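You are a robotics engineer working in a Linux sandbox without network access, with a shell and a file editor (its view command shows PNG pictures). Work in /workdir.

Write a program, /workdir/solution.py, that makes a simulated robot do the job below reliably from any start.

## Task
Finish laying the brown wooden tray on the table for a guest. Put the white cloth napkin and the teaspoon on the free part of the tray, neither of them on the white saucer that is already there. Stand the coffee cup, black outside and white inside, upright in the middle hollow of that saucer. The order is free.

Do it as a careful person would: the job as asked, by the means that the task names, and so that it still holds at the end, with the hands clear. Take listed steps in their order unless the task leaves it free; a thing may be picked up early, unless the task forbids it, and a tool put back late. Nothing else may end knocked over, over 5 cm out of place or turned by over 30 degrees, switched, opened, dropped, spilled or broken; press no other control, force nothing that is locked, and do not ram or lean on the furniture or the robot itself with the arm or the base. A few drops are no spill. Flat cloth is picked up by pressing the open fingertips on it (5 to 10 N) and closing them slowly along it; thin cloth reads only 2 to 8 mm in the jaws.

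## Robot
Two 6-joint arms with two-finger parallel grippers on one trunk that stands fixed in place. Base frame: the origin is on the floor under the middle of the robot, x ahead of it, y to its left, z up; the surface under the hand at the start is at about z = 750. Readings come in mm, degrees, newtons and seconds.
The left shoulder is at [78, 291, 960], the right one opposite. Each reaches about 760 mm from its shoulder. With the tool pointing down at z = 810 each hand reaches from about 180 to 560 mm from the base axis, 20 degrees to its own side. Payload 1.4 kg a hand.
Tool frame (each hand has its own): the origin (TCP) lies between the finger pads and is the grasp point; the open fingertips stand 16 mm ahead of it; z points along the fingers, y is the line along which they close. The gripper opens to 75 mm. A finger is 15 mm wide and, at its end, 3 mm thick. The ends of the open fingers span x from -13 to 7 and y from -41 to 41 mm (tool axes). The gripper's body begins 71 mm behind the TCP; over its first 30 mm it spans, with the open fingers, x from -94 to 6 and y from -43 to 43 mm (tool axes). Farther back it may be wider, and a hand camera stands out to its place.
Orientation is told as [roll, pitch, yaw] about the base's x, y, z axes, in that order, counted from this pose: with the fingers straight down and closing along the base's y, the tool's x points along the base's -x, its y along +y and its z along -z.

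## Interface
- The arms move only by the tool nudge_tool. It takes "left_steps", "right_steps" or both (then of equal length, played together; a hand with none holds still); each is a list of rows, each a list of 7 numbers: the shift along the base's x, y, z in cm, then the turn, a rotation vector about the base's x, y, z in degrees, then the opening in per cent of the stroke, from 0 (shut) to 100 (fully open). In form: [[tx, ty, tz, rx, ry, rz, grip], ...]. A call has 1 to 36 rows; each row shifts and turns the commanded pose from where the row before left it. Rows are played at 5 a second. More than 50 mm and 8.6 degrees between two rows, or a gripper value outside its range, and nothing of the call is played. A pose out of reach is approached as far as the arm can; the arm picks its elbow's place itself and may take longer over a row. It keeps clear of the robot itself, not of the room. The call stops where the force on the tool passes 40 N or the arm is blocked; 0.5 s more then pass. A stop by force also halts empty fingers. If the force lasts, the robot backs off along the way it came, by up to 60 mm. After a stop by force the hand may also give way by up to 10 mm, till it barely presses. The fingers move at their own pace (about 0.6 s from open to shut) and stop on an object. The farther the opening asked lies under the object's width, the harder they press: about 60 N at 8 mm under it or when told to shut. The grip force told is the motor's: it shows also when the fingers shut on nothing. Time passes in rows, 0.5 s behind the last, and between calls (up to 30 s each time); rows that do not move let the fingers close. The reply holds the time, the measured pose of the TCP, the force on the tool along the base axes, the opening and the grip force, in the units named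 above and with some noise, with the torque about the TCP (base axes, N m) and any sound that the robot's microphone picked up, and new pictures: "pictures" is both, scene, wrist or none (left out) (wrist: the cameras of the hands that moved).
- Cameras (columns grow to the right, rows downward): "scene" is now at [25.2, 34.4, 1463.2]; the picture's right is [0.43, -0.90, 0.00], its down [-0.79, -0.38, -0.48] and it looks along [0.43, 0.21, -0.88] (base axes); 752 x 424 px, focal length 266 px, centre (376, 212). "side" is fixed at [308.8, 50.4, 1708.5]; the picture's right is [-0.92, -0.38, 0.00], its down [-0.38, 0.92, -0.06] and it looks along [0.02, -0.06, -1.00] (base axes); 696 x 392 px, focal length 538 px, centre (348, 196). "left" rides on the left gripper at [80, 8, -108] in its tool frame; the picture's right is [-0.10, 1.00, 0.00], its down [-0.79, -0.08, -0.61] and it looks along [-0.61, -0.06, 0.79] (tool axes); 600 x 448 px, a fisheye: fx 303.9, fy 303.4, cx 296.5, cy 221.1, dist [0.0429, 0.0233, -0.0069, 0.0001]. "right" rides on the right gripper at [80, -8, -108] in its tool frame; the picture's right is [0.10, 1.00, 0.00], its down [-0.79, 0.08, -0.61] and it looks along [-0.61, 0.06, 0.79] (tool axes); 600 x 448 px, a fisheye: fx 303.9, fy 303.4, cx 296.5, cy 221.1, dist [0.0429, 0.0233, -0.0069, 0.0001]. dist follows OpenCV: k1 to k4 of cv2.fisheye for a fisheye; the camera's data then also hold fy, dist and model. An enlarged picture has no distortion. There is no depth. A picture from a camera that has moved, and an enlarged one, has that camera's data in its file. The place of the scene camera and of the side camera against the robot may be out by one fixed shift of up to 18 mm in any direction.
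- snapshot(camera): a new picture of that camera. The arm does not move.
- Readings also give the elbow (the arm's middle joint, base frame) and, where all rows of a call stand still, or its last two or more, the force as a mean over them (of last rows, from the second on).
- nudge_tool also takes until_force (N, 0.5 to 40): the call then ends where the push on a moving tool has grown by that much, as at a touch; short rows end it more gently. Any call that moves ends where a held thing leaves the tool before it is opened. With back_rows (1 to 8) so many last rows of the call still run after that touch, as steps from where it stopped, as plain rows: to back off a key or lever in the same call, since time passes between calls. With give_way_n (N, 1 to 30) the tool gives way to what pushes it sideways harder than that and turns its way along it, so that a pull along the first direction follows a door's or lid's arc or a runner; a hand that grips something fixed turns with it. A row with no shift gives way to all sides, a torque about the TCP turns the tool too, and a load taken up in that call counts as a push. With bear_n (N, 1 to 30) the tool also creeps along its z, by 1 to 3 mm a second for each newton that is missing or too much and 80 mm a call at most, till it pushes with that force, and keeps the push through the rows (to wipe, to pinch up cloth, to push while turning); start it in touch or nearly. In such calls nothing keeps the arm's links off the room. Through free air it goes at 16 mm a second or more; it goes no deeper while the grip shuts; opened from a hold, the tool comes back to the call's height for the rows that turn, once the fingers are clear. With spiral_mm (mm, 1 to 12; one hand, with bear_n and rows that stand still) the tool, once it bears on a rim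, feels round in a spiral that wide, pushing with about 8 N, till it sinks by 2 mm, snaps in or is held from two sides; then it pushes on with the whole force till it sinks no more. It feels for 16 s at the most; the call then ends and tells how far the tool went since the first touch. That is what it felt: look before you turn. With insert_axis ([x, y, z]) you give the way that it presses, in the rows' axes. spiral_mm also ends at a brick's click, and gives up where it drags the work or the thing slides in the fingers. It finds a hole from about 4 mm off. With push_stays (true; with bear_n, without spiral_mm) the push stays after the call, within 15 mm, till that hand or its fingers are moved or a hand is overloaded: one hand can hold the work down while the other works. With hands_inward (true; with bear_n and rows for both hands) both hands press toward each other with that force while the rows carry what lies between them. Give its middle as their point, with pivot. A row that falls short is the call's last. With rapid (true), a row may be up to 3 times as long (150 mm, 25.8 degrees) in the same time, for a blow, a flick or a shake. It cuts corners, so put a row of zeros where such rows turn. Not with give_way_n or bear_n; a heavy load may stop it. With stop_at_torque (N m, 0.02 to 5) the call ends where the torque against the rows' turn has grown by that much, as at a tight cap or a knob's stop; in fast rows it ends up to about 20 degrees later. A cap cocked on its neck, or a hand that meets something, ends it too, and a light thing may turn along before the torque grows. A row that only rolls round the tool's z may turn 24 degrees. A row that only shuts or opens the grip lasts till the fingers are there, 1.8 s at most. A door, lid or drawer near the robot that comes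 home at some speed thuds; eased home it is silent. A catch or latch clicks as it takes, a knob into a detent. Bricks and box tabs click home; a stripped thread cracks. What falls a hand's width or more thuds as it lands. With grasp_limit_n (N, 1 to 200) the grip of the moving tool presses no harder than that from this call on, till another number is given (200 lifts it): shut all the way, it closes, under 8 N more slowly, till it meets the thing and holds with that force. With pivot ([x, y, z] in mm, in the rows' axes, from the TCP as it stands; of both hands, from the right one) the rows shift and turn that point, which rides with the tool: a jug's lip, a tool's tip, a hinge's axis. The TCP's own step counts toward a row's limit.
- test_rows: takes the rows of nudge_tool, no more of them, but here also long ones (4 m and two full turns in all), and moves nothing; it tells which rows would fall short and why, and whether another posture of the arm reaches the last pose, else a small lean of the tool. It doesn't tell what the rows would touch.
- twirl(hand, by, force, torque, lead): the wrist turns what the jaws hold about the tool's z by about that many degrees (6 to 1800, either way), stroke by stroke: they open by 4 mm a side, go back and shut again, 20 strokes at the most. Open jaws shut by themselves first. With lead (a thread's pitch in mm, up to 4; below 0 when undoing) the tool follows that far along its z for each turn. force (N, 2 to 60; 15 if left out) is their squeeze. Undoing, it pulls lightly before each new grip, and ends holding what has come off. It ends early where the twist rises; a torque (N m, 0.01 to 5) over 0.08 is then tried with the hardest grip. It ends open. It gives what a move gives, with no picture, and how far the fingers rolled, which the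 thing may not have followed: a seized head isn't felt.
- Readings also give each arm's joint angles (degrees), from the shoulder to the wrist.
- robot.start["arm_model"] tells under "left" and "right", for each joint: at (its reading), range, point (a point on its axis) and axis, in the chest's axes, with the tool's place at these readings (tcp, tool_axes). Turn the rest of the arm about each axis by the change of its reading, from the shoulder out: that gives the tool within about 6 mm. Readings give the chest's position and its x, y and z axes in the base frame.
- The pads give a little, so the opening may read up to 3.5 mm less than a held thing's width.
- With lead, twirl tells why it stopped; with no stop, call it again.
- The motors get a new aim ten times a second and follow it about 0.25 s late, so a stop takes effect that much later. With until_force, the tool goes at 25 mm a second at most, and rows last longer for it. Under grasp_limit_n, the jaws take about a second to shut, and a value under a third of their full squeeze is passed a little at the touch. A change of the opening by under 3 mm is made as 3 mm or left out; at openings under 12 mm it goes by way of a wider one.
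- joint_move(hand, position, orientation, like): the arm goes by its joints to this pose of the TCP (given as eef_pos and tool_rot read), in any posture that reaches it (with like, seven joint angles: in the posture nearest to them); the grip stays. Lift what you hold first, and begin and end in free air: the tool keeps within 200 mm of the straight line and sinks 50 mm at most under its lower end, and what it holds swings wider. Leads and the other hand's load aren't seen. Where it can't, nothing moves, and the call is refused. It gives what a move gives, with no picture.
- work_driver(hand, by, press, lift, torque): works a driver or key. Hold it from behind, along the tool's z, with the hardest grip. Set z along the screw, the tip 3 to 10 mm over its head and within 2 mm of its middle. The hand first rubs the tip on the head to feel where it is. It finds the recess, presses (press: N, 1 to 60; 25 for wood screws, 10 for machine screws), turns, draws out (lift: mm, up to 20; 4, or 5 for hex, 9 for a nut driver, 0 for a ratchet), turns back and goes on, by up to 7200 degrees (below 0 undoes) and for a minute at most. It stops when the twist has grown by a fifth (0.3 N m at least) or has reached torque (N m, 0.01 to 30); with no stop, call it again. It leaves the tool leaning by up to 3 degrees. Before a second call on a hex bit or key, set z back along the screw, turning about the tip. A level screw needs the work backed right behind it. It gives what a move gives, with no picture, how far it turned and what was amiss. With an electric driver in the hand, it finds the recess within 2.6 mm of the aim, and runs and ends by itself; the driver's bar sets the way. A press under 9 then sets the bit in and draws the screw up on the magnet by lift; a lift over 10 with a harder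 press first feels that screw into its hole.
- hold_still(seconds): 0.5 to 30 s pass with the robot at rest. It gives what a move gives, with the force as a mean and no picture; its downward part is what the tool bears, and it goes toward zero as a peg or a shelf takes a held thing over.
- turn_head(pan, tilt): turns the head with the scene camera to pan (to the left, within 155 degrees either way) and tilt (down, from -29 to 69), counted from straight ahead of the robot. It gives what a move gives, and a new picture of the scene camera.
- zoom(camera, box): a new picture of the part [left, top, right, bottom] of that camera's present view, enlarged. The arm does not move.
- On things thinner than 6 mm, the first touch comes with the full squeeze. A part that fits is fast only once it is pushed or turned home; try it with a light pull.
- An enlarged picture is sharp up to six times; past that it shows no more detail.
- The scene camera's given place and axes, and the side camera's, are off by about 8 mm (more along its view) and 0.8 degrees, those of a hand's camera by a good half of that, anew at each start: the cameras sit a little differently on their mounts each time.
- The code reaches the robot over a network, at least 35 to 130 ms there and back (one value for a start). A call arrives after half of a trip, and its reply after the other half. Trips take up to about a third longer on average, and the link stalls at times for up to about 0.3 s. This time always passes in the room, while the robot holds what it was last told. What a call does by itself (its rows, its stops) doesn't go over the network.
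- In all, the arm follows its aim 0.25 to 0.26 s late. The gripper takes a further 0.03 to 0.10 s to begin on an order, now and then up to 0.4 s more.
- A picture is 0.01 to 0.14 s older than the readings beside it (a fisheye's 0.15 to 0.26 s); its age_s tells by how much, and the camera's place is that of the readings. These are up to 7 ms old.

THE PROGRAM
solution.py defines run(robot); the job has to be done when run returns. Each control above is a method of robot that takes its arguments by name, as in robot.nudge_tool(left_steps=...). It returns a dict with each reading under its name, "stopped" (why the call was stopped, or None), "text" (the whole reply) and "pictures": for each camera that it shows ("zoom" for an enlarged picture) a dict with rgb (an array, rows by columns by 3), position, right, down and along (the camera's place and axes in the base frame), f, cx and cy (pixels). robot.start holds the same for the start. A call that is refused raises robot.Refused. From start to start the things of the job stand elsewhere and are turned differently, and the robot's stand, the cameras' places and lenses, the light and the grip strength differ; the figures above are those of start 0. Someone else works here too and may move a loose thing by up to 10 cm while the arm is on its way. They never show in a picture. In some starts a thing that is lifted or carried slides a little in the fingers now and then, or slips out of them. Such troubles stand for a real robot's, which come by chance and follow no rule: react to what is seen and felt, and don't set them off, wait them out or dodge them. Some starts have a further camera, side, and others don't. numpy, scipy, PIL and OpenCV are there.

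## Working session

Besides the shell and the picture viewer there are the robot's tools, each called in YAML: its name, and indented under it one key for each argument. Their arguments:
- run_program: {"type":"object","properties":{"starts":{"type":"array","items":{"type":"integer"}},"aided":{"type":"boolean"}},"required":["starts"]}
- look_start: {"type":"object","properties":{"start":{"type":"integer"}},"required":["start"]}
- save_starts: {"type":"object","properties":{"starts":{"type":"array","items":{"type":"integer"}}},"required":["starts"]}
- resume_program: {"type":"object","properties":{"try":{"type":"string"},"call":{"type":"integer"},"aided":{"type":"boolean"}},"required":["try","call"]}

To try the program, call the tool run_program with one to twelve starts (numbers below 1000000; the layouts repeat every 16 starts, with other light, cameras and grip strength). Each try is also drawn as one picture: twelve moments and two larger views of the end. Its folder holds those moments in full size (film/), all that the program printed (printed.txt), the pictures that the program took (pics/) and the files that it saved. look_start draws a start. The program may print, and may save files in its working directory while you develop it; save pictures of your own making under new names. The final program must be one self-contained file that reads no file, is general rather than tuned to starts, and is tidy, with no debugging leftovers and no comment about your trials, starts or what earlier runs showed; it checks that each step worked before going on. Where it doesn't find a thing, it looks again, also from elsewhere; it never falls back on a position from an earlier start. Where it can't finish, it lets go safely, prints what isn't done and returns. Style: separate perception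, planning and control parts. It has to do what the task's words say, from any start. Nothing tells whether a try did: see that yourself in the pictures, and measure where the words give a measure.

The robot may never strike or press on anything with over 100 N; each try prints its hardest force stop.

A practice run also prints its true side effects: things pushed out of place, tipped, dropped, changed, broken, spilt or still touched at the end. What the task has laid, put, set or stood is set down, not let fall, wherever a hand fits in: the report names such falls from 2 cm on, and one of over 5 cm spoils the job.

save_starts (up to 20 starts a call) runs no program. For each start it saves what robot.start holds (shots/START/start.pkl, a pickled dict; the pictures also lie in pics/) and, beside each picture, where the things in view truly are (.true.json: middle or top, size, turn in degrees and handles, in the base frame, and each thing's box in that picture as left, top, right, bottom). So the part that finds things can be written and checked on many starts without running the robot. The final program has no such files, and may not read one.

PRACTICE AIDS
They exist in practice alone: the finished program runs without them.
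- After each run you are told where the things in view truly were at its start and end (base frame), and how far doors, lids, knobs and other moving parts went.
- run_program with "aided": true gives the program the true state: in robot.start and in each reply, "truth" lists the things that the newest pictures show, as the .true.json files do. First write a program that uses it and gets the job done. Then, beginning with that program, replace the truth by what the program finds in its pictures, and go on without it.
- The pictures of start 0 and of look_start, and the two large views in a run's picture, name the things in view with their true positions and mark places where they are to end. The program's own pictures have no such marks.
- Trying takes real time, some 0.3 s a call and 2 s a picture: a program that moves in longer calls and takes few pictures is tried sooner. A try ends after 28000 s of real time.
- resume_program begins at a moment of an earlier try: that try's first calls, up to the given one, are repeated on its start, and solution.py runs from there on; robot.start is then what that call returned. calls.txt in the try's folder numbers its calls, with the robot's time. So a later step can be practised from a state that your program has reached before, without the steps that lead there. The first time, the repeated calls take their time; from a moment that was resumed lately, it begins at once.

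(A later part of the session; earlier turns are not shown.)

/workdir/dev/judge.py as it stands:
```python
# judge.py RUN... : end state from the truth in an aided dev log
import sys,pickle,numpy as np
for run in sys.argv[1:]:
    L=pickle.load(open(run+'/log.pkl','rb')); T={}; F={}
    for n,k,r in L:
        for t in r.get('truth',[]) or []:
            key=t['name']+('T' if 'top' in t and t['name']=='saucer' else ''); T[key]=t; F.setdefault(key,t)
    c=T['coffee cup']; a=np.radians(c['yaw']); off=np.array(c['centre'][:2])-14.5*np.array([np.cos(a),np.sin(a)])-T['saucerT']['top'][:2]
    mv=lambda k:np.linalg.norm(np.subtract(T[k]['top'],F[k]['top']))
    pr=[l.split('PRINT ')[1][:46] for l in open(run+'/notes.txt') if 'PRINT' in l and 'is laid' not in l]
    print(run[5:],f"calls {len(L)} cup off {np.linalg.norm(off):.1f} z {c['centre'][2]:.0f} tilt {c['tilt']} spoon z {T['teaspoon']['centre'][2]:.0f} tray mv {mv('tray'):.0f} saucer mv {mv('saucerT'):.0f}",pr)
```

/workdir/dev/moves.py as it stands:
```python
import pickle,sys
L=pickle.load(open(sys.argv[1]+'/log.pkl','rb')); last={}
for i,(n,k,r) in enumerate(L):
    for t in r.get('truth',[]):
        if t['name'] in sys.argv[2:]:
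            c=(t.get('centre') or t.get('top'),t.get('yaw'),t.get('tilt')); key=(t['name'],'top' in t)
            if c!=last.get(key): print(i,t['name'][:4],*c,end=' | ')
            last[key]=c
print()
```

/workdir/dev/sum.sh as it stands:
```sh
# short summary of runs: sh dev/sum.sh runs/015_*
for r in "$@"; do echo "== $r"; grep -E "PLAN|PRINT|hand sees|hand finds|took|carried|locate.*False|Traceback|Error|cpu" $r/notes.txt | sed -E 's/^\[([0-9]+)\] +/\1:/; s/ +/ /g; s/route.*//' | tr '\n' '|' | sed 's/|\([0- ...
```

```bash
cd /workdir; python3 dev/judge.py runs/020_*; sh dev/sum.sh runs/020_start{33,46} | cut -c1-400; python3 dev/moves.py runs/020_start33 "coffee cup" tray | cut -c1-1300; python3 dev/moves.py runs/020_start46 tray
```

```text
020_start18 calls 133 cup off 1.6 z 796 tilt 0 spoon z 761 tray mv 0 saucer mv 1 []
020_start19 calls 160 cup off 0.4 z 796 tilt 0 spoon z 761 tray mv 1 saucer mv 0 []
020_start20 calls 135 cup off 2.0 z 796 tilt 0 spoon z 761 tray mv 0 saucer mv 0 []
020_start21 calls 182 cup off 2.8 z 796 tilt 0 spoon z 761 tray mv 0 saucer mv 1 ["The spoon: the hand doesn't see it where the h", 'The spoon: stopped in row 9 (left hand): the h']
020_start22 calls 156 cup off 2.5 z 796 tilt 0 spoon z 761 tray mv 0 saucer mv 0 ["The cup: the hand doesn't see it where the hea"]
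020_start23 calls 171 cup off 1.1 z 796 tilt 0 spoon z 761 tray mv 0 saucer mv 0 ["The spoon: the hand doesn't see it where the h", 'The spoon: stopped in row 5 (left hand): the h']
020_start24 calls 139 cup off 2.3 z 796 tilt 0 spoon z 761 tray mv 1 saucer mv 0 []
020_start28 calls 150 cup off 1.4 z 796 tilt 0 spoon z 761 tray mv 0 saucer mv 0 []
020_start32 calls 152 cup off 2.9 z 796 tilt 0 spoon z 761 tray mv 2 saucer mv 1 []
020_start33 calls 175 cup off 2.6 z 796 tilt 0 spoon z 761 tray mv 6 saucer mv 4 ['The cup: stopped in row 10 (left hand): the he']
020_start45 calls 146 cup off 1.3 z 796 tilt 0 spoon z 761 tray mv 2 saucer mv 1 []
020_start46 calls 184 cup off 2.3 z 796 tilt 0 spoon z 761 tray mv 4 saucer mv 2 []
== runs/020_start33
14:PLAN napkin right cost 4 open 75 tilt 0/0 |19:hand sees [0. 0. 0.] 0.0 sc 0.97|26:took gap 3.8 F 51.0|30:carried gap 3.8
48:PLAN spoon right cost 34 open 34 tilt 30/30 |52:hand sees [0.8 0. 0. ] 0.7 sc 0.92|67:took gap 5.7 F 51.2|71:carried gap 5.3
90:PLAN cup left cost 49 open 42 tilt 43/43 |95:hand finds cup [ 7.1 1.5 -4.7] tilt 1.0 sc 1.00|111:took gap 8.0 F 51.0|117:PRINT The cup: stopped in row 10 (left hand): the held thing left the tool; the commanded pose is now the measured one. Looking again.
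125:PLAN cup right cost 66 open 42 tilt 50/50 |130:hand finds cup [ 0.8 1.9 -0.7] tilt 0.3 sc 0.98|139:took gap 8.4 F 50.7|148:carried gap 8.0|175:PRINT The tray is laid.|175:cpu 33|
[165]   track rel [-1.7 -1.9 -0.3] tilt 0.7 sc 0.83/1.00 guess [-1.9 -0.3 -2.7] TRUE rel [-2.2 -0.2] tilt 0 z 0.0
3
== runs/020_start46
14:PLAN napkin right cost 4 open 75 tilt 0/0 |18:hand sees [2.5 0. 0. ] 1.7 sc 0.97|31:took gap 6.3 F 33.7|35:carried gap 6.1
55:PLAN napkin right cost 9 open 75 tilt 0/0 |59:hand sees [-2.5 0. 0. ] 0.0 sc 0.97|72:took gap 4.1 F 53.8|75:carried gap 4.1
95:PLAN spoon left cost 48 open 34 tilt 0/18 |99:hand sees [ 0. -1.4 0. ] -0.7 sc 0.92|108:took gap 6.3 F 53.8|113:carried gap 6.3
134:PLAN cup right cost 60 open 42 tilt 43/43 |139:hand finds cup [ 2.3 -1.6 -0.7] tilt 0.4 sc 0.97|150:took gap 7.8 F 54.0|157:carried gap 7.0|184:PRINT The tray is laid.|184:cpu 30|
[174]   track rel [-0.5 -0.9 -1. ] tilt 0.6 sc 0.88/0.98 guess [-1.6 -1.9 -1.3] TRUE rel [-2.3 -0.1] tilt 0 z 0.0
4
0 tray [554.0, -131.0, 754.0] -134.0 None | 0 coff [690.0, 153.0, 784.0] 97.0 0 | 109 coff [689.0, 151.0, 784.0] 95.0 0 | 110 coff [688.0, 149.0, 784.0] 94.0 0 | 111 coff [668.0, 152.0, 787.0] 94.0 6 | 112 coff [682.0, 146.0, 823.0] 94.0 4 | 114 tray [554.0, -132.0, 754.0] -134.0 None | 114 coff [594.0, 94.0, 784.0] 85.0 1 | 137 coff [594.0, 94.0, 784.0] 85.0 0 | 138 coff [592.0, 94.0, 785.0] 88.0 1 | 139 tray [552.0, -137.0, 754.0] -133.0 None | 139 coff [580.0, 86.0, 788.0] 88.0 4 | 140 coff [584.0, 86.0, 804.0] 88.0 4 | 141 coff [592.0, 91.0, 817.0] 87.0 4 | 142 coff [596.0, 94.0, 830.0] 87.0 4 | 143 coff [593.0, 93.0, 826.0] 87.0 3 | 145 coff [599.0, 2.0, 827.0] 93.0 2 | 147 coff [607.0, -88.0, 833.0] 101.0 3 | 152 coff [606.0, -88.0, 823.0] 101.0 2 | 153 coff [605.0, -89.0, 809.0] 101.0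 1 | 154 coff [609.0, -90.0, 809.0] 101.0 1 | 155 coff [608.0, -90.0, 808.0] 101.0 1 | 156 coff [605.0, -90.0, 806.0] 101.0 0 | 157 coff [605.0, -89.0, 806.0] 101.0 1 | 159 coff [605.0, -90.0, 806.0] 101.0 0 | 162 coff [604.0, -91.0, 796.0] 101.0 0 | 165 coff [604.0, -92.0, 796.0] 101.0 0 | 
0 tray [554.0, -132.0, 754.0] -134.0 None | 70 tray [554.0, -131.0, 754.0] -134.0 None | 125 tray [553.0, -131.0, 754.0] -134.0 None | 126 tray [551.0, -130.0, 754.0] -135.0 None | 
```

```bash
cd /workdir && wc -l src/*.py && cat dev/build.sh
```

```text
  234 src/1_geometry.py
  573 src/2_perception.py
  296 src/3_planning.py
  415 src/4_control.py
 1518 total
cd /workdir; cat src/[0-9]*.py > solution.py; [ "$1" = final ] || cat dev/wrap.py >> solution.py; python3 -m py_compile solution.py && wc -l solution.py
```

```bash
cd /workdir && cat src/1_geometry.py src/2_perception.py | head -520
```

```text
"""Finish laying a tray: napkin and teaspoon on its free part, the cup in the saucer's hollow.

The head camera finds and measures the things. Each hand finds its own place by matching the
table's wood grain with the head's pictures, and looks once more just before it grasps.
Lengths are in mm and angles in degrees; places are in the base frame as the head sees it.
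"""
import copy
import itertools
from contextlib import suppress
from dataclasses import dataclass, replace
from functools import cached_property, partial

import cv2
import numpy as np
from scipy import fft, ndimage
from scipy.optimize import least_squares
from scipy.spatial import ConvexHull
from scipy.spatial.transform import Rotation

# ======================================================================================
# Geometry
# ======================================================================================

UP = np.array([0.0, 0.0, 1.0])
length = np.linalg.norm


def turn(vector):
    """Rotation matrix of a rotation vector."""
    return cv2.Rodrigues(np.radians(np.asarray(vector, float)))[0]


def heading(angle):
    """Level unit vectors at these angles from the x axis."""
    angle = np.radians(angle)
    return np.stack([np.cos(angle), np.sin(angle), np.zeros_like(angle)], -1)


def bearing(vector):
    return np.degrees(np.arctan2(vector[1], vector[0]))


def wrap(angle, period=360):
    return (angle + period / 2) % period - period / 2


def span(reach, step):
    """Values from -reach to reach, zero among them, at most a step apart."""
    return np.linspace(-reach, reach, 2 * int(np.ceil(reach / step)) + 1)


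def lattice(*values):
    return np.array(list(itertools.product(*values)), float)


def circle(radius, z, count=90):
    return radius * heading(np.arange(count) * 360 / count) + z * UP


def spaced(corners, count):
    """Evenly spaced points along a closed polygon."""
    loop = np.vstack([corners, corners[:1]])
    way = np.r_[0, np.cumsum(length(np.diff(loop, axis=0), axis=1))]
    at = np.arange(count) * way[-1] / count
    return np.column_stack([np.interp(at, way, column) for column in loop.T])


def rounded_box(long, wide, radius, z, count=160):
    angles = np.arange(2.5, 360, 5)
    middles = np.sign(heading(angles)) * [long / 2 - radius, wide / 2 - radius, 0]
    return spaced(middles + radius * heading(angles) + z * UP, count)


def outward(loop):
    """Outward unit normals of closed flat curves."""
    along = np.roll(loop, -1, -2) - np.roll(loop, 1, -2)
    normal = np.stack([along[..., 1], -along[..., 0]], -1)
    sense = np.sign((normal * loop[..., :2]).sum((-1, -2), keepdims=True))
    return sense * normal / (length(normal, axis=-1, keepdims=True) + 1e-9)


class Pose:
    """A place with three axes."""

    def __init__(self, pos, axes=np.eye(3)):
        self.pos = np.array(pos, float)
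        self.axes = axes

    def __matmul__(self, other):
        return Pose(self.place(other.pos), self.axes @ other.axes)

    def place(self, points):
        return self.pos + np.asarray(points) @ self.axes.T

    def inverse(self):
        return Pose(-self.pos @ self.axes, self.axes.T)

    def moved(self, shift=(0, 0, 0), spin=(0, 0, 0), about=None):
        about = self.pos if about is None else about
        rotation = turn(spin)
        return Pose(about + rotation @ (self.pos - about) + shift, rotation @ self.axes)

    def raised(self, height):
        return Pose(self.pos + height * UP, self.axes)

    def at_height(self, z):
        return Pose([*self.pos[:2], z], self.axes)

    def step_to(self, other):
        """The shift and the spin that take this pose to the other."""
        spin = Rotation.from_matrix(other.axes @ self.axes.T).as_rotvec(degrees=True)
        return other.pos - self.pos, spin

    def line_to(self, other, stride, swing):
        """Poses on the straight way to the other, at most a stride and a swing apart."""
        shift, spin = self.step_to(other)
        count = int(np.ceil(max(length(shift) / stride, length(spin) / swing, 1)))
        return [self.moved(shift * k / count, spin * k / count) for k in range(1, count + 1)]

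    @property
    def yaw(self):
        return bearing(self.axes[:, 0])

    @property
    def tilt(self):
        return np.degrees(np.arccos(min(1.0, abs(self.axes[2, 2]))))


# ======================================================================================
# What is known beforehand: the shapes of the things and of the gripper
# ======================================================================================

@dataclass(frozen=True, eq=False)
class Shape:
    """A kind of thing, in its own axes, with the middle of its foot as the origin."""
    name: str
    outline: np.ndarray     # the edge that shows best in pictures
    bead: float             # radius of that edge's rounding
    tone: str               # the tone in which the thing is lighter than its surroundings
    period: float           # turn after which the outline repeats; 0 if it is round
    body: np.ndarray        # points whose hull holds the whole thing
    wall: float = np.inf    # width of the rim of a hollow thing
    exact: bool = True      # whether the outline holds to a millimetre

    @cached_property
    def radius(self):
        return length(self.outline[:, :2], axis=1).max()


@dataclass(frozen=True, eq=False)
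class Thing:
    """A shape at a place, with how well a picture showed it there (0 to 1)."""
    shape: Shape
    pose: Pose
    score: float = 0.0

    def moved(self, shift=(0, 0, 0), spin=(0, 0, 0)):
        return replace(self, pose=self.pose.moved(shift, spin))

    @property
    def pos(self):
        return self.pose.pos

    @cached_property
    def outline(self):
        return self.pose.place(self.shape.outline)

    @cached_property
    def body(self):
        return self.pose.place(self.shape.body)

    @cached_property
    def sides(self):
        return ConvexHull(self.body[:, :2]).equations

    def distance(self, points):
        """How far the points lie outside the thing as seen from above; negative inside."""
        return (points[..., :2] @ self.sides[:, :2].T + self.sides[:, 2]).max(-1)

    def clearance(self, points):
        """The least room between the points and the thing, beside it or above it."""
        outside = self.distance(points)
        beside = np.maximum(outside, -outside - self.shape.wall)
        return np.maximum(beside, points[..., 2] - self.body[:, 2].max()).min()


def spoon_outline():
    """The teaspoon's edge; x runs from the handle's end to the bowl's tip."""
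    side = np.array([[-70, 2, 2], [-67, 4, 2.5], [-55, 4.5, 4], [-20, 3.4, 9], [15, 2, 13.5],
                     [21, 2.5, 13], [25, 7, 11.5], [31, 11.5, 11], [39, 14, 11], [46, 14.5, 11],
                     [55, 12.5, 11], [63, 8.5, 11], [69, 3, 11]])
    return spaced(np.vstack([side * [1, -1, 1], side[::-1]]), 80)


def cloth_shape(outline):
    """The napkin with this outline; the narrower it lies, the higher its ridge stands."""
    ridge = np.clip(NAPKIN_SIDE - np.ptp(outline[:, :2], axis=0).min(), 6, 30)
    return Shape("napkin", outline, 0, "pale", 360, np.vstack([outline, outline + ridge * UP]),
                 exact=False)


TABLE = 750.0               # height of the table's top
TRAY_FLOOR = 4.0            # above the tray's foot
HOLLOW = 7.0                # above the saucer's foot
NAPKIN_SIDE = 110.0         # as it lies folded
CUP_HEIGHT = 69.0
CUP_WALL = 49.0             # radius of the middle of the cup's wall under the rim
HANDLE = np.array([[62, 0, 58], [70, 0, 57], [76, 0, 52], [78, 0, 44], [73, 0, 34.0]])
BOWL = np.vstack([circle(52, CUP_HEIGHT, 24), circle(48, 32, 24), circle(26, 0, 24)])

TRAY = Shape("tray", rounded_box(305.2, 221.6, 30.7, 12.5), 1.0, "red", 180,
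             np.vstack([rounded_box(306, 222, 30, z, 60) for z in (0, 15)]), wall=14)
SAUCER = Shape("saucer", circle(76.9, 22.3), 2.0, "white", 0,
               np.vstack([circle(78.5, 23, 36), circle(45, 0, 36)]))
CUP = Shape("cup", circle(50, 66.8), 2.5, "white", 0,
            np.vstack([BOWL, HANDLE + [4, 6, 0], HANDLE + [4, -6, 0]]))
SPOON = Shape("spoon", spoon_outline(), 0, "pale", 360,
              np.vstack([spoon_outline(), spoon_outline() * [1, 1, 0]]))

STROKE = 75.0               # the gripper's widest opening
TIP = 16.0                  # how far the fingertips stand ahead of the TCP
FINGERS_DOWN = np.diag([-1.0, 1.0, -1.0])


def gripper_parts(opening):
    """Points of the gripper's convex parts in the tool's axes: the two fingers come first."""
    sections = [(TIP, -6, 3.5), (4, -15, 5), (-8, -23, 7), (-28, -37, 14), (-52, -60, 29)]
    finger = np.array([[x, opening / 2 + y, z] for z, back, thick in sections
                       for x in (back, 7) for y in (0, thick)])
    return [finger, finger * [1, -1, 1],
            lattice((-94, -45, 8), (-45, 0, 45), (-62, -101)),
            lattice((-90, 0), (-35, 35), (-101, -190)),
            lattice((8, 50, 85), (-14, 14), (-112, -128)),
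            lattice((66, 100), (-24, 24), (-96, -134))]


# ======================================================================================
# Perception
# ======================================================================================

AREA = np.array([[130.0, -470.0], [870.0, 470.0]])      # the part of the table that is searched
CELL = 2.5                  # size of a cell in its plan view
FAINT = 0.12                # a step in tone that just counts as an edge
SURE, LIKELY = 0.62, 0.45   # scores that end a search, and that are still believed


def sample(image, pixels):
    pixels = np.asarray(pixels, np.float32)
    return cv2.remap(image, pixels[..., 0], pixels[..., 1], cv2.INTER_LINEAR,
                     borderMode=cv2.BORDER_REPLICATE)


def smooth(image, blur):
    return cv2.GaussianBlur(image, (0, 0), blur)


def slopes(image, blur):
    """The image's gradient, squashed so that any clear edge has the length 1."""
    slope = np.dstack(np.gradient(smooth(image, blur))[::-1]) * 2.5 * blur
    return (slope / np.hypot(length(slope, axis=2, keepdims=True), FAINT)).astype(np.float32)


class View:
    """A picture with its camera. Its tones are logarithms, so the exposure doesn't matter."""

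    def __init__(self, picture):
        axes = np.column_stack([picture["right"], picture["down"], picture["along"]])
        self.pose = Pose(picture["position"], Rotation.from_matrix(axes).as_matrix())
        self.focal = np.array([picture["f"], picture.get("fy", picture["f"])], float)
        self.centre = np.array([picture["cx"], picture["cy"]], float) - 0.5
        self.fisheye = picture["dist"] if picture.get("model") == "fisheye" else None
        red, green, blue = cv2.split(np.log(np.asarray(picture["rgb"], np.float32) + 10))
        self.tones = {"grey": green, "red": red - green, "pale": blue - red,
                      "white": 1.5 * blue - red}
        self.clear = np.pad(np.ones(np.subtract(red.shape, 6), np.uint8), 3)

    def seen_from(self, pose):
        view = copy.copy(self)
        view.pose = pose
        return view

    def without(self, solids, margin):
        """The same view with the pixels round these convex solids left out."""
        view = copy.copy(self)
        view.clear = self.clear.copy()
        for points in solids:
            hull = cv2.convexHull(np.int32(np.clip(self.project(points), -5000, 5000)))
            cv2.fillConvexPoly(view.clear, hull, 0)
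            cv2.polylines(view.clear, [hull], True, 0, 2 * margin + 1)
        return view

    def project(self, points):
        local = (points - self.pose.pos) @ self.pose.axes
        if self.fisheye is None:
            return self.centre + self.focal * local[..., :2] / np.maximum(local[..., 2:], 1e-3)
        aside = length(local[..., :2], axis=-1, keepdims=True) + 1e-9
        angle = np.arctan2(aside, local[..., 2:])
        bent = angle * np.polyval([*self.fisheye[::-1], 1], np.minimum(angle, 1.5) ** 2)
        return self.centre + self.focal * local[..., :2] * bent / aside

    def scale(self, points):
        """Pixels to the mm at these points."""
        rays = points - self.pose.pos
        depth = rays @ self.pose.axes[:, 2] if self.fisheye is None else length(rays, axis=-1)
        return self.focal[0] / np.maximum(depth, 1)

    def shows(self, pixels):
        return sample(self.clear, pixels) > 0

    def silhouette(self, outline, bead):
        """Where the outer side of a rounded edge shows, with its outward normals."""
        pixels = self.project(outline)
        normals = outward(pixels)
        width = bead * self.scale(outline)[..., None]
        if self.fisheye is None:
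            slant = ((pixels - self.centre) / self.focal * normals).sum(-1, keepdims=True)
            width = width * np.hypot(1, slant)
        return pixels + width * normals, normals


# ---- Outlines of known shapes ----------------------------------------------------------

def settle(view, thing, reach, swing=0.0):
    """The thing slid and turned on its support to where the picture shows its edge best."""
    shape = thing.shape
    for blur in (2.5, 1.2, 0.7) if shape.exact else (2.5,):
        slope = slopes(view.tones[shape.tone], max(1.0, blur * view.scale(thing.pos)))
        shifts = lattice(span(reach, blur), span(reach, blur), [0])
        twist = np.degrees(blur / shape.radius)
        trials = []
        for yaw in span(swing if shape.period else 0, twist):
            turned = thing.moved(spin=yaw * UP)
            pixels, normals = view.silhouette(turned.outline + shifts[:, None], shape.bead)
            seen = view.shows(pixels)
            support = -((sample(slope, pixels) * normals).sum(-1) * seen).sum(1)
            scores = support / np.maximum(seen.sum(1), 0.4 * len(shape.outline))
            trials.append(replace(turned.moved(shifts[scores.argmax()]), score=scores.max()))
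        thing = max(trials, key=lambda trial: trial.score)
        reach, swing = blur, twist
    return thing


def trace(view, thing, reach):
    """The edge pixels nearest to the thing's outline, their normals, and which are usable."""
    pixels, normals = view.silhouette(thing.outline, thing.shape.bead)
    offsets = span(np.ceil(reach * view.scale(thing.pos)) + 3, 0.5)
    across = pixels[:, None] + normals[:, None] * offsets[:, None]
    along = (normals[:, ::-1] * [-1, 1])[:, None]
    tone = view.tones[thing.shape.tone]
    profile = np.mean([sample(tone, across + side * along) for side in (-1.5, 0, 1.5)], axis=0)
    fall = -5 * ndimage.gaussian_filter1d(profile, 2.0, axis=1, order=1)
    peak = (fall * np.exp(-0.6 * (offsets / offsets[-1]) ** 2)).argmax(1).clip(1, len(offsets) - 2)
    before, top, after = (fall[np.arange(len(peak)), peak + k] for k in (-1, 0, 1))
    between = np.clip(0.5 * (before - after) / np.minimum(before - 2 * top + after, -1e-6), -1, 1)
    edge = pixels + normals * (offsets[peak] + 0.5 * between)[:, None]
    return edge, normals, (top > FAINT / 2) & view.shows(edge[None])[0]


def tamed(errors, scale):
    """Errors with the large ones shrunk, for a least-squares fit that ignores outliers."""
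    return np.sign(errors) * scale * np.sqrt(np.log1p((errors / scale) ** 2))


def fit_edges(arrange, spread, reaches=(6, 3, 1.5)):
    """Fit the values for which arrange(values), pairs of view and thing, match the pictures.

    The spread tells how far from zero each value is expected. Also gives the share of the
    visible edge that fits.
    """
    def misses(values):
        parts = []
        for (view, thing), (edge, normals, usable) in zip(arrange(values), traces):
            pixels, _ = view.silhouette(thing.outline, thing.shape.bead)
            parts.append((((pixels - edge) * normals).sum(1) / view.scale(thing.outline))[usable])
        return np.concatenate(parts)

    values = np.zeros(len(spread))
    for reach in reaches:
        traces = [trace(view, thing, reach) for view, thing in arrange(values)]
        values = least_squares(lambda x: np.r_[tamed(misses(x), reach / 4), x / spread], values).x
    visible = sum(max(view.shows(view.project(thing.outline)[None]).sum(), 0.4 * len(thing.outline))
                  for view, thing in arrange(values))
    return values, (abs(misses(values)) < 0.8).sum() / visible


def measure_cup(views, cup, rise, lean):
    """The cup fitted to its rim; its height may change by about rise and its tilt by lean."""
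    def placed(values):
        tipped = cup.pose.moved(spin=[*values[3:], 0], about=cup.outline.mean(0))
        return replace(cup, pose=tipped.moved(values[:3]))

    values, share = fit_edges(lambda values: [(view, placed(values)) for view in views],
                              [10, 10, rise, lean, lean])
    return replace(placed(values), score=share)


def find_cup(views, guess, reach, rise):
    """The cup within reach of a guess, however it leans."""
    middle = guess.outline.mean(0)
    found = []
    for lean in ([0, 0, 0], [8, 0, 0], [-8, 0, 0], [0, 8, 0], [0, -8, 0]):
        cup = replace(guess, pose=guess.pose.moved(spin=lean, about=middle))
        weights, pull = np.diag([1e-3, 1e-3, rise ** -2.0]), np.zeros(3)
        for view in views:
            seen = settle(view, cup, reach)
            ray = seen.outline.mean(0) - view.pose.pos
            across = (np.eye(3) - np.outer(ray, ray) / (ray @ ray)) * (seen.score > 0.3)
            weights, pull = weights + across, pull + across @ (seen.pos - cup.pos)
        found.append(measure_cup(views, cup.moved(np.linalg.solve(weights, pull)), rise, 6))
        if found[-1].score > 0.75:
            break
    return max(found, key=lambda cup: cup.score)


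def find_handle(view, cup):
    """The cup turned so that its x axis points at the dark handle."""
    view = view.without([cup.pose.place(BOWL)], 2)
    yaws = np.arange(0, 360, 4)
    pixels = view.project(np.array([cup.moved(spin=yaw * UP).pose.place(HANDLE) for yaw in yaws]))
    seen = view.shows(pixels)
    dark = sample(smooth(view.tones["pale"] - view.tones["grey"], 1.5), pixels)
    beside = np.maximum(np.roll(dark, 5, axis=0), np.roll(dark, -5, axis=0))
    evidence = (np.clip(dark - beside, 0, 0.6) * seen).sum(1)
    yaw = yaws[evidence.argmax()]
    if evidence.max() < 0.4:
        yaw = bearing(view.pose.pos - cup.pos) - cup.pose.yaw
    return cup.moved(spin=yaw * UP)


# ---- Searching the whole table ---------------------------------------------------------

def table_points(cell, z):
    x, y = np.meshgrid(*(np.arange(low, high, cell) for low, high in AREA.T))
    return np.dstack([x, y, np.full_like(x, z)])


def plan_view(views, tone, cell, z, treat=lambda image, seen: image):
    """One picture of a level plane from above, each part from the view that shows it best."""
    points = table_points(cell, z)
    whole, best = None, np.zeros(points.shape[:2])
    for view in views:
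        pixels = view.project(points)
        seen = view.shows(pixels)
        if not seen.any():
            continue
        scale = view.scale(points)
        blur = max(0.3, 0.4 * cell * np.median(scale[seen]) - 0.2)
        part = treat(sample(smooth(view.tones[tone], blur), pixels), seen)
        merit = np.minimum(cv2.distanceTransform(np.uint8(seen), cv2.DIST_L2, 3), 10) * scale
        whole = np.zeros_like(part) if whole is None else whole
        whole[merit > best] = part[merit > best]
        best = np.maximum(best, merit)
    return whole, best > 0


def scan(views, shape):
    """The three likeliest places of a shape on the table."""
    z = TABLE + shape.outline[:, 2].mean()
    slope, _ = plan_view(views, shape.tone, CELL, z, lambda image, seen: slopes(image, 1.0))
    rows, columns = slope.shape[:2]
    size = [fft.next_fast_len(n + int(shape.radius / CELL)) for n in (rows, columns)]
    spectrum = fft.fft2(slope[..., 0] + 1j * slope[..., 1], size)
    spots, inward = shape.outline[:, :2] @ [1, 1j] / CELL, -outward(shape.outline) @ [1, 1j]
    scores, yaws = np.zeros((2, rows, columns))
    for yaw in np.arange(0, shape.period or 1, np.degrees(5 / shape.radius)):
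        twist = np.exp(1j * np.radians(yaw))
        pattern = np.zeros(size, np.complex64)
        cells = np.round(spots * twist)
        np.add.at(pattern, (cells.imag.astype(int), cells.real.astype(int)), inward * twist)
        match = fft.ifft2(spectrum * fft.fft2(pattern).conj()).real[:rows, :columns] / len(spots)
        yaws[match > scores] = yaw
        scores = np.maximum(scores, match)
    points, found = table_points(CELL, TABLE), []
    for _ in range(3):
        at = np.unravel_index(scores.argmax(), scores.shape)
        found.append(Thing(shape, Pose(points[at], turn(yaws[at] * UP)), scores[at]))
        scores[length(points - points[at], axis=2) < 30] = 0
    return found


def find_cloths(views):
    """Up to three white patches of about a folded napkin's size, the likeliest first."""
    pale, seen = plan_view(views, "pale", CELL, TABLE + 5)
    slope, pale = slopes(pale, 1.0), smooth(pale, 0.7)
    disc = cv2.getStructuringElement(cv2.MORPH_ELLIPSE, (7, 7))
    found = []
    for level in np.linspace(*np.percentile(pale[seen], [5, 99.5]), 24):
        white = cv2.morphologyEx(np.uint8(seen & (pale > level)), cv2.MORPH_OPEN, disc)
        for contour in cv2.findContours(white, cv2.RETR_LIST, cv2.CHAIN_APPROX_NONE)[0]:
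            area = -cv2.contourArea(contour, oriented=True)
            if area * CELL ** 2 < 2500:
                continue
            _, sides, yaw = cv2.minAreaRect(contour)
            misfit = np.hypot(max(sides) * CELL - NAPKIN_SIDE - 5,
                              (min(sides) * CELL - NAPKIN_SIDE + 5) / 1.5)
            solid = area / cv2.contourArea(cv2.convexHull(contour))
            edge = spaced(contour[:, 0].astype(float), 80)
            sharp = -(sample(slope, edge[None])[0] * outward(edge)).sum(1).mean()
            outline = AREA[0] + CELL * (edge + 0.5 * outward(edge))
            pose = Pose([*outline.mean(0), TABLE], turn(yaw * UP))
            own = pose.inverse().place(np.insert(outline, 2, TABLE + 5, axis=1))
            found.append(Thing(cloth_shape(own), pose, sharp * solid / (1 + (misfit / 80) ** 2)))
    best = []
    for cloth in sorted(found, key=lambda cloth: -cloth.score):
        if all(length(cloth.pos - other.pos) > 40 for other in best):
            best.append(cloth)
    return best[:3]


# ---- Where a hand truly is -------------------------------------------------------------

def find_mount(view, tool, opening):
    """The hand camera's pose in the tool's axes, corrected by where it sees the fingertips."""
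    mount = tool.inverse() @ view.pose
    view = view.seen_from(mount)
    corners = np.array([[-31, 0, -20], [-5.1, 0, TIP], [5.9, 0, TIP], [5.9, 3.5, TIP],
                        [6.7, 6.8, -8], [7.8, 13, -28]]) + [0, opening / 2, 0]
    starts = np.vstack([np.linspace(a, b, count + 2)[1:-1]
                        for a, b, count in zip(corners, corners[1:], (12, 5, 2, 10, 8))])
    ways = np.repeat(np.diff(corners, axis=0), (12, 5, 2, 10, 8), axis=0) / 100
```

```bash
cd /workdir && cat src/1_geometry.py src/2_perception.py | tail -n +521
```

```text
    points = np.vstack([starts, starts * [1, -1, 1]])
    along = view.project(points + np.vstack([ways, ways * [-1, 1, -1]])) - view.project(points)
    normals = along[:, ::-1] * [1, -1] / length(along, axis=1, keepdims=True)
    slope = slopes(view.tones["grey"] - 0.5 * view.tones["pale"], 1.5)
    shifts = lattice(span(14, 1), span(14, 1), span(18, 1.5))
    scores = (sample(slope, view.project(points - shifts[:, None])) * normals).sum(-1).mean(1)
    return mount.moved(shifts[scores.argmax()]) if scores.max() > LIKELY else mount


def grain(image, seen, cell=1):
    """The wood's pattern with brightness and contrast evened out."""
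    weight = np.float32(seen)

    def mean(values, blur):
        return smooth(values * weight, blur / cell) / np.maximum(smooth(weight, blur / cell), 1e-3)

    detail = mean(image, max(0.9, 0.6 * cell)) - mean(image, 4)
    return weight * detail / np.sqrt(mean(detail ** 2, 5) + 0.006 ** 2)


def drifts(view, points, errors, pivot):
    """How far what the view puts at these points of the table moves with each pose error."""
    spins = Rotation.from_rotvec(errors[:, 3:], degrees=True).as_matrix()
    eyes = pivot + spins @ (view.pose.pos - pivot) + errors[:, :3]
    rays = np.einsum("kij,nj->kni", spins, points - view.pose.pos)
    hits = eyes[:, None] + rays * (TABLE - eyes[:, None, 2:]) / np.minimum(rays[..., 2:], -1)
    return (hits - points)[..., :2]


class GrainMap:
    """The table's grain as the head sees it: a map on which a hand's camera is placed."""

    def __init__(self, views):
        fine, self.seen = plan_view(views, "grey", 1, TABLE, grain)
        self.maps = {1: fine, 2: smooth(fine, 1)[::2, ::2]}

    def locate(self, view, pivot, hint):
        """The camera's true pose, from a search or a hint; None if too little grain agrees."""
        best, most = None, 25
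        for pose in (self.search(view, pivot), hint):
            for reach in (8, 4, 3):
                if pose is not None:
                    pose, agreeing, count = self.refine(view.seen_from(pose), pivot, reach)
            if pose is not None and agreeing > max(most, 0.15 * count):
                best, most = pose, agreeing
        return best

    def patches(self, view, cell, half, reach):
        """Middles of small patches of the view, and how well each fits the map if shifted."""
        points = table_points(cell, TABLE)
        rays, pixels = points - view.pose.pos, view.project(points)
        fine_enough = (rays ** 2).sum(-1) < -4 * view.focal[0] * rays[..., 2]
        seen = view.shows(pixels) & fine_enough & (rays @ view.pose.axes[:, 2] > 0)
        pattern = grain(sample(view.tones["grey"], pixels), seen, cell)
        known = np.pad(self.maps[cell], reach)
        side = 2 * half + 1
        cover = cv2.blur(np.float32(seen & self.seen[::cell, ::cell]), (side, side))
        corners = half * np.argwhere(cover[half:-half:half, half:-half:half] > 0.85)
        fits = [cv2.matchTemplate(known[y:y + side + 2 * reach, x:x + side + 2 * reach],
                                  pattern[y:y + side, x:x + side], cv2.TM_CCORR) / side ** 2
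                for y, x in corners]
        return points[tuple((corners + half).T)], np.array(fits)

    def search(self, view, pivot):
        """The best of many random errors of height and turn, each tried at all level shifts."""
        cell, reach, slide = 2, 30, 16
        points, fits = self.patches(view, cell, 10, reach)
        if len(points) < 8:
            return None
        side = 2 * slide + 1
        fits = np.pad(np.maximum(fits, 0) ** 2, [(0, 0), (side, side), (side, side)])
        windows = np.lib.stride_tricks.sliding_window_view(fits, (side, side), axis=(1, 2))
        random = np.random.default_rng(0)
        leaders = np.zeros((1, 6))
        for count, width in ((1200, 1), (30, 0.35), (30, 0.15)):
            noise = random.normal(size=(len(leaders), count, 6)) * [0, 0, 8, 3.5, 3.5, 3.5]
            noise[:, 0] = 0
            errors = (leaders[:, None] + width * noise).reshape(-1, 6)
            cells = np.round(drifts(view, points, errors, pivot) / cell) + reach + slide + 1
            cells = cells.astype(int).clip(0, windows.shape[1] - 1)
            totals = np.array([windows[np.arange(len(points)), y, x].mean(0)
                               for x, y in cells.transpose(0, 2, 1)])
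            ranking = np.argsort(-totals.max((1, 2)))[:10]
            leaders = errors[ranking]
        y, x = np.subtract(np.unravel_index(totals[ranking[0]].argmax(), (side, side)), slide)
        return view.pose.moved([cell * x, cell * y, leaders[0, 2]], leaders[0, 3:], pivot)

    def refine(self, view, pivot, reach):
        """A better pose from the patches' own best shifts, how many agree, and of how many."""
        points, fits = self.patches(view, 1, 12, reach)
        usable, shifts, weights = [], [], []
        for index, fit in enumerate(fits):
            y, x = np.unravel_index(fit[1:-1, 1:-1].argmax(), (2 * reach - 1,) * 2)
            peak = fit[y:y + 3, x:x + 3].astype(float)
            skew = (peak[0, 2] + peak[2, 0] - peak[0, 0] - peak[2, 2]) / 4
            bends, ways = np.linalg.eigh([[peak[1] @ [-1, 2, -1], skew],
                                          [skew, peak[:, 1] @ [-1, 2, -1]]])
            if peak[1, 1] > 0.3 and bends[1] > 0:
                rise = np.array([peak[1, 2] - peak[1, 0], peak[2, 1] - peak[0, 1]]) / 2
                between = np.clip(ways @ (rise @ ways / np.maximum(bends, 0.02)), -1, 1)
                usable.append(index)
                shifts.append(between + [x + 1 - reach, y + 1 - reach])
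                weights.append(peak[1, 1] * (ways * np.sqrt(np.maximum(bends, 1e-3) / 0.15)).T)
        if len(usable) < 8:
            return None, 0, len(points)
        shifts, weights = np.array(shifts), np.array(weights)

        def misses(error):
            moved = drifts(view, points[usable], error[None], pivot)[0]
            return np.einsum("nij,nj->ni", weights, moved - shifts)

        error = least_squares(lambda x: np.r_[tamed(misses(x).ravel(), reach / 10), x / 50],
                              np.zeros(6)).x
        agreeing = (length(misses(error), axis=1) < 0.5).sum()
        return view.pose.moved(error[:3], error[3:], pivot), agreeing, len(points)


# ---- Keeping track of the table --------------------------------------------------------

class Camera:
    """A camera at rest that takes close-ups. The error is that of its given pose."""

    def __init__(self, robot, name, whole, error):
        self.robot, self.name, self.whole, self.error = robot, name, whole, error

    def corrected(self, view):
        return view.seen_from(view.pose.moved(self.error[:3], self.error[3:]))

    @property
    def view(self):
        return self.corrected(self.whole)

    def look_at(self, point, radius):
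        pixels = self.view.project(circle(radius, 0, 16) + point)
        size = np.array(self.whole.clear.shape[::-1])
        low = np.clip(pixels.min(0), 0, size - 24)
        high = np.clip(pixels.max(0), low + 24, size)
        reply = self.robot.zoom(camera=self.name, box=[int(value) for value in (*low, *high)])
        return self.corrected(View(reply["pictures"]["zoom"]))


class Head(Camera):
    """The head camera. It is turned to the table once and then only zooms."""

    def __init__(self, robot):
        whole = View(robot.turn_head(pan=0, tilt=58)["pictures"]["scene"])
        super().__init__(robot, "scene", whole, np.zeros(6))

    def look_over(self, tiles):
        """The whole area, and close-ups of it in so many tiles each way."""
        middle = np.append(AREA.mean(0) - [20, 0], TABLE)
        offsets = np.linspace(-1, 1, 2 * tiles + 1)[1::2]
        return [self.look_at(middle, 400)] + [self.look_at(middle + offset, 420 / tiles)
                                              for offset in lattice(300 * offsets, 380 * offsets, [0])]

    def calibrate(self, views, things):
        """Correct the camera's height and lean, so that known things show in their true shapes."""
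        def arrange(values):
            error, moves = values[:3], values[3:].reshape(-1, 3)
            placed = [thing.moved([x, y, 0], yaw * UP) for thing, (x, y, yaw) in zip(things, moves)]
            return [(view.seen_from(view.pose.moved(error[0] * UP, [*error[1:], 0])), thing)
                    for view in views for thing in placed]

        values, _ = fit_edges(arrange, [10, 1, 1] + [40, 40, 3] * len(things), (8, 4, 2))
        self.error[2:5] += values[:3]


def best_view(views, thing):
    return max(views, key=lambda view: view.shows(view.project(thing.outline)[None]).mean() ** 4
               * view.scale(thing.pos))


class Scout:
    """Finds the things and keeps the scene: each found thing under its name."""

    SHAPES = {"tray": TRAY, "saucer": SAUCER, "cup": CUP, "spoon": SPOON, "napkin": None}

    def __init__(self, robot, look_from_hands):
        self.head = Head(robot)
        self.looks = [partial(self.head.look_over, tiles) for tiles in (2, 3)] + [look_from_hands]
        self.scene = {}
        self.doubts = []        # things that the head found where a hand then saw none
        views = self.head.look_over(2)
        marks = []
        for shape in (TRAY, SAUCER, CUP):
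            guess = self.stood(scan(views, shape)[0])
            marks.append(settle(best_view(views, guess), guess, 8, 3))
        if marks := [mark for mark in marks if mark.score > LIKELY]:
            self.head.calibrate(views, marks)
        views = [self.head.corrected(view) for view in views]
        self.survey([views])
        self.grain = GrainMap([self.bare(view, 4) for view in views])
        self.ground = [thing.body[thing.body[:, 2] < TABLE + 6] for thing in self.scene.values()]

    def bare(self, view, margin, names=("saucer", "cup", "spoon", "napkin")):
        """The view without these things."""
        return view.without([self.scene[name].body for name in names if name in self.scene], margin)

    def stood(self, thing):
        """The thing upright on whatever lies under its middle."""
        tray, saucer = self.scene.get("tray"), self.scene.get("saucer")
        level = TABLE
        if thing.shape is SAUCER or thing.shape is not TRAY and tray and tray.distance(thing.pos) < 0:
            level += TRAY_FLOOR
        if thing.shape in (CUP, SPOON) and saucer and saucer.distance(thing.pos) < -25:
            level = saucer.pos[2] + HOLLOW
        return replace(thing, pose=Pose([*thing.pos[:2], level], turn(thing.pose.yaw * UP)))

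    def doubted(self, thing):
        return any(other.shape.name == thing.shape.name and length(other.pos - thing.pos) < 10
                   for other in self.doubts)

    def survey(self, taken=()):
        """Find all things anew. Those of the looks that are already taken may be given."""
        taken = list(taken)
        earlier, self.scene = self.scene, {}
        for name, shape in self.SHAPES.items():
            found = []
            for things, enough in self.searches(shape, earlier.get(name), taken):
                for thing in things:
                    found.append(thing)
                    if self.merit(thing) > SURE:
                        break
                if any(self.merit(thing) > enough for thing in found):
                    break
            if found := [thing for thing in found if thing.score > LIKELY]:
                self.scene[name] = max(found, key=self.merit)

    def searches(self, shape, last, taken):
        """Ever more thorough searches: each gives its finds, and the merit that will do."""
        if last:
            yield [self.inspect(last)], SURE
            around = [self.head.look_at(last.pos, 190)]
            yield map(self.inspect, self.guesses(around, shape)), SURE
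        for stage, look in enumerate(self.looks):
            if stage == len(taken):
                taken.append(look())
            views = taken[stage] if look is self.looks[-1] else None
            yield (self.inspect(guess, views) for guess in self.guesses(taken[stage], shape)), LIKELY

    def merit(self, thing):
        return thing.score * (0.75 if self.doubted(thing) else 1)

    def guesses(self, views, shape):
        if shape:
            return scan(views, shape)
        return find_cloths([self.bare(view, 2, ("saucer", "cup", "spoon")) for view in views])

    def inspect(self, guess, views=None):
        """Measure the thing near a guess, in one of the views or else in a close-up."""
        guess = self.stood(guess)
        shape = guess.shape
        view = best_view(views, guess) if views else self.head.look_at(
            guess.outline.mean(0), shape.radius + 45)
        if not shape.exact:
            cloths = self.guesses([view], None)
            near = [cloth for cloth in cloths if length(cloth.pos - guess.pos) < 60]
            return self.stood(near[0]) if near else replace(guess, score=0)
        if shape is CUP:
            return find_handle(view, find_cup([view], guess, 24, 0.5))
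        return settle(view, guess, 15, 6)

    def place_camera(self, view, pivot):
        """A hand camera's true pose, or None: by the grain, helped by tray and saucer."""
        marks = [(self.bare(view, 6, covers), self.scene[name]) for name, covers in
                 (("tray", ("saucer", "cup", "napkin")), ("saucer", ("cup",)))]

        def arrange(error):
            pose = view.pose.moved(error[:3], error[3:], pivot)
            return [(part.seen_from(pose), mark) for part, mark in marks]

        error, share = fit_edges(arrange, [8, 8, 5, 3, 3, 3], (16, 8, 4, 2))
        hint = view.pose.moved(error[:3], error[3:], pivot)
        return self.grain.locate(self.bare(view, 8), pivot, hint) or (hint if share > 0.75 else None)

    def track_cup(self, guess, watcher, solids):
        """A held cup and the saucer under it, as the head and a second camera see them."""
        saucer = self.scene["saucer"]
        middle = (guess.outline.mean(0) + saucer.outline.mean(0)) / 2
        first, second = (camera.look_at(middle, 115).without(solids, 6)
                         for camera in (self.head, watcher))
        saucer = settle(first.without([guess.body], 4), saucer, 8)
        mark = settle(second.without([guess.body], 4), saucer, 20)
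        views = [first]
        if mark.score > SURE:
            views.append(second.seen_from(second.pose.moved(saucer.pos - mark.pos)))
        return find_cup(views, guess, 30, 5), saucer
```

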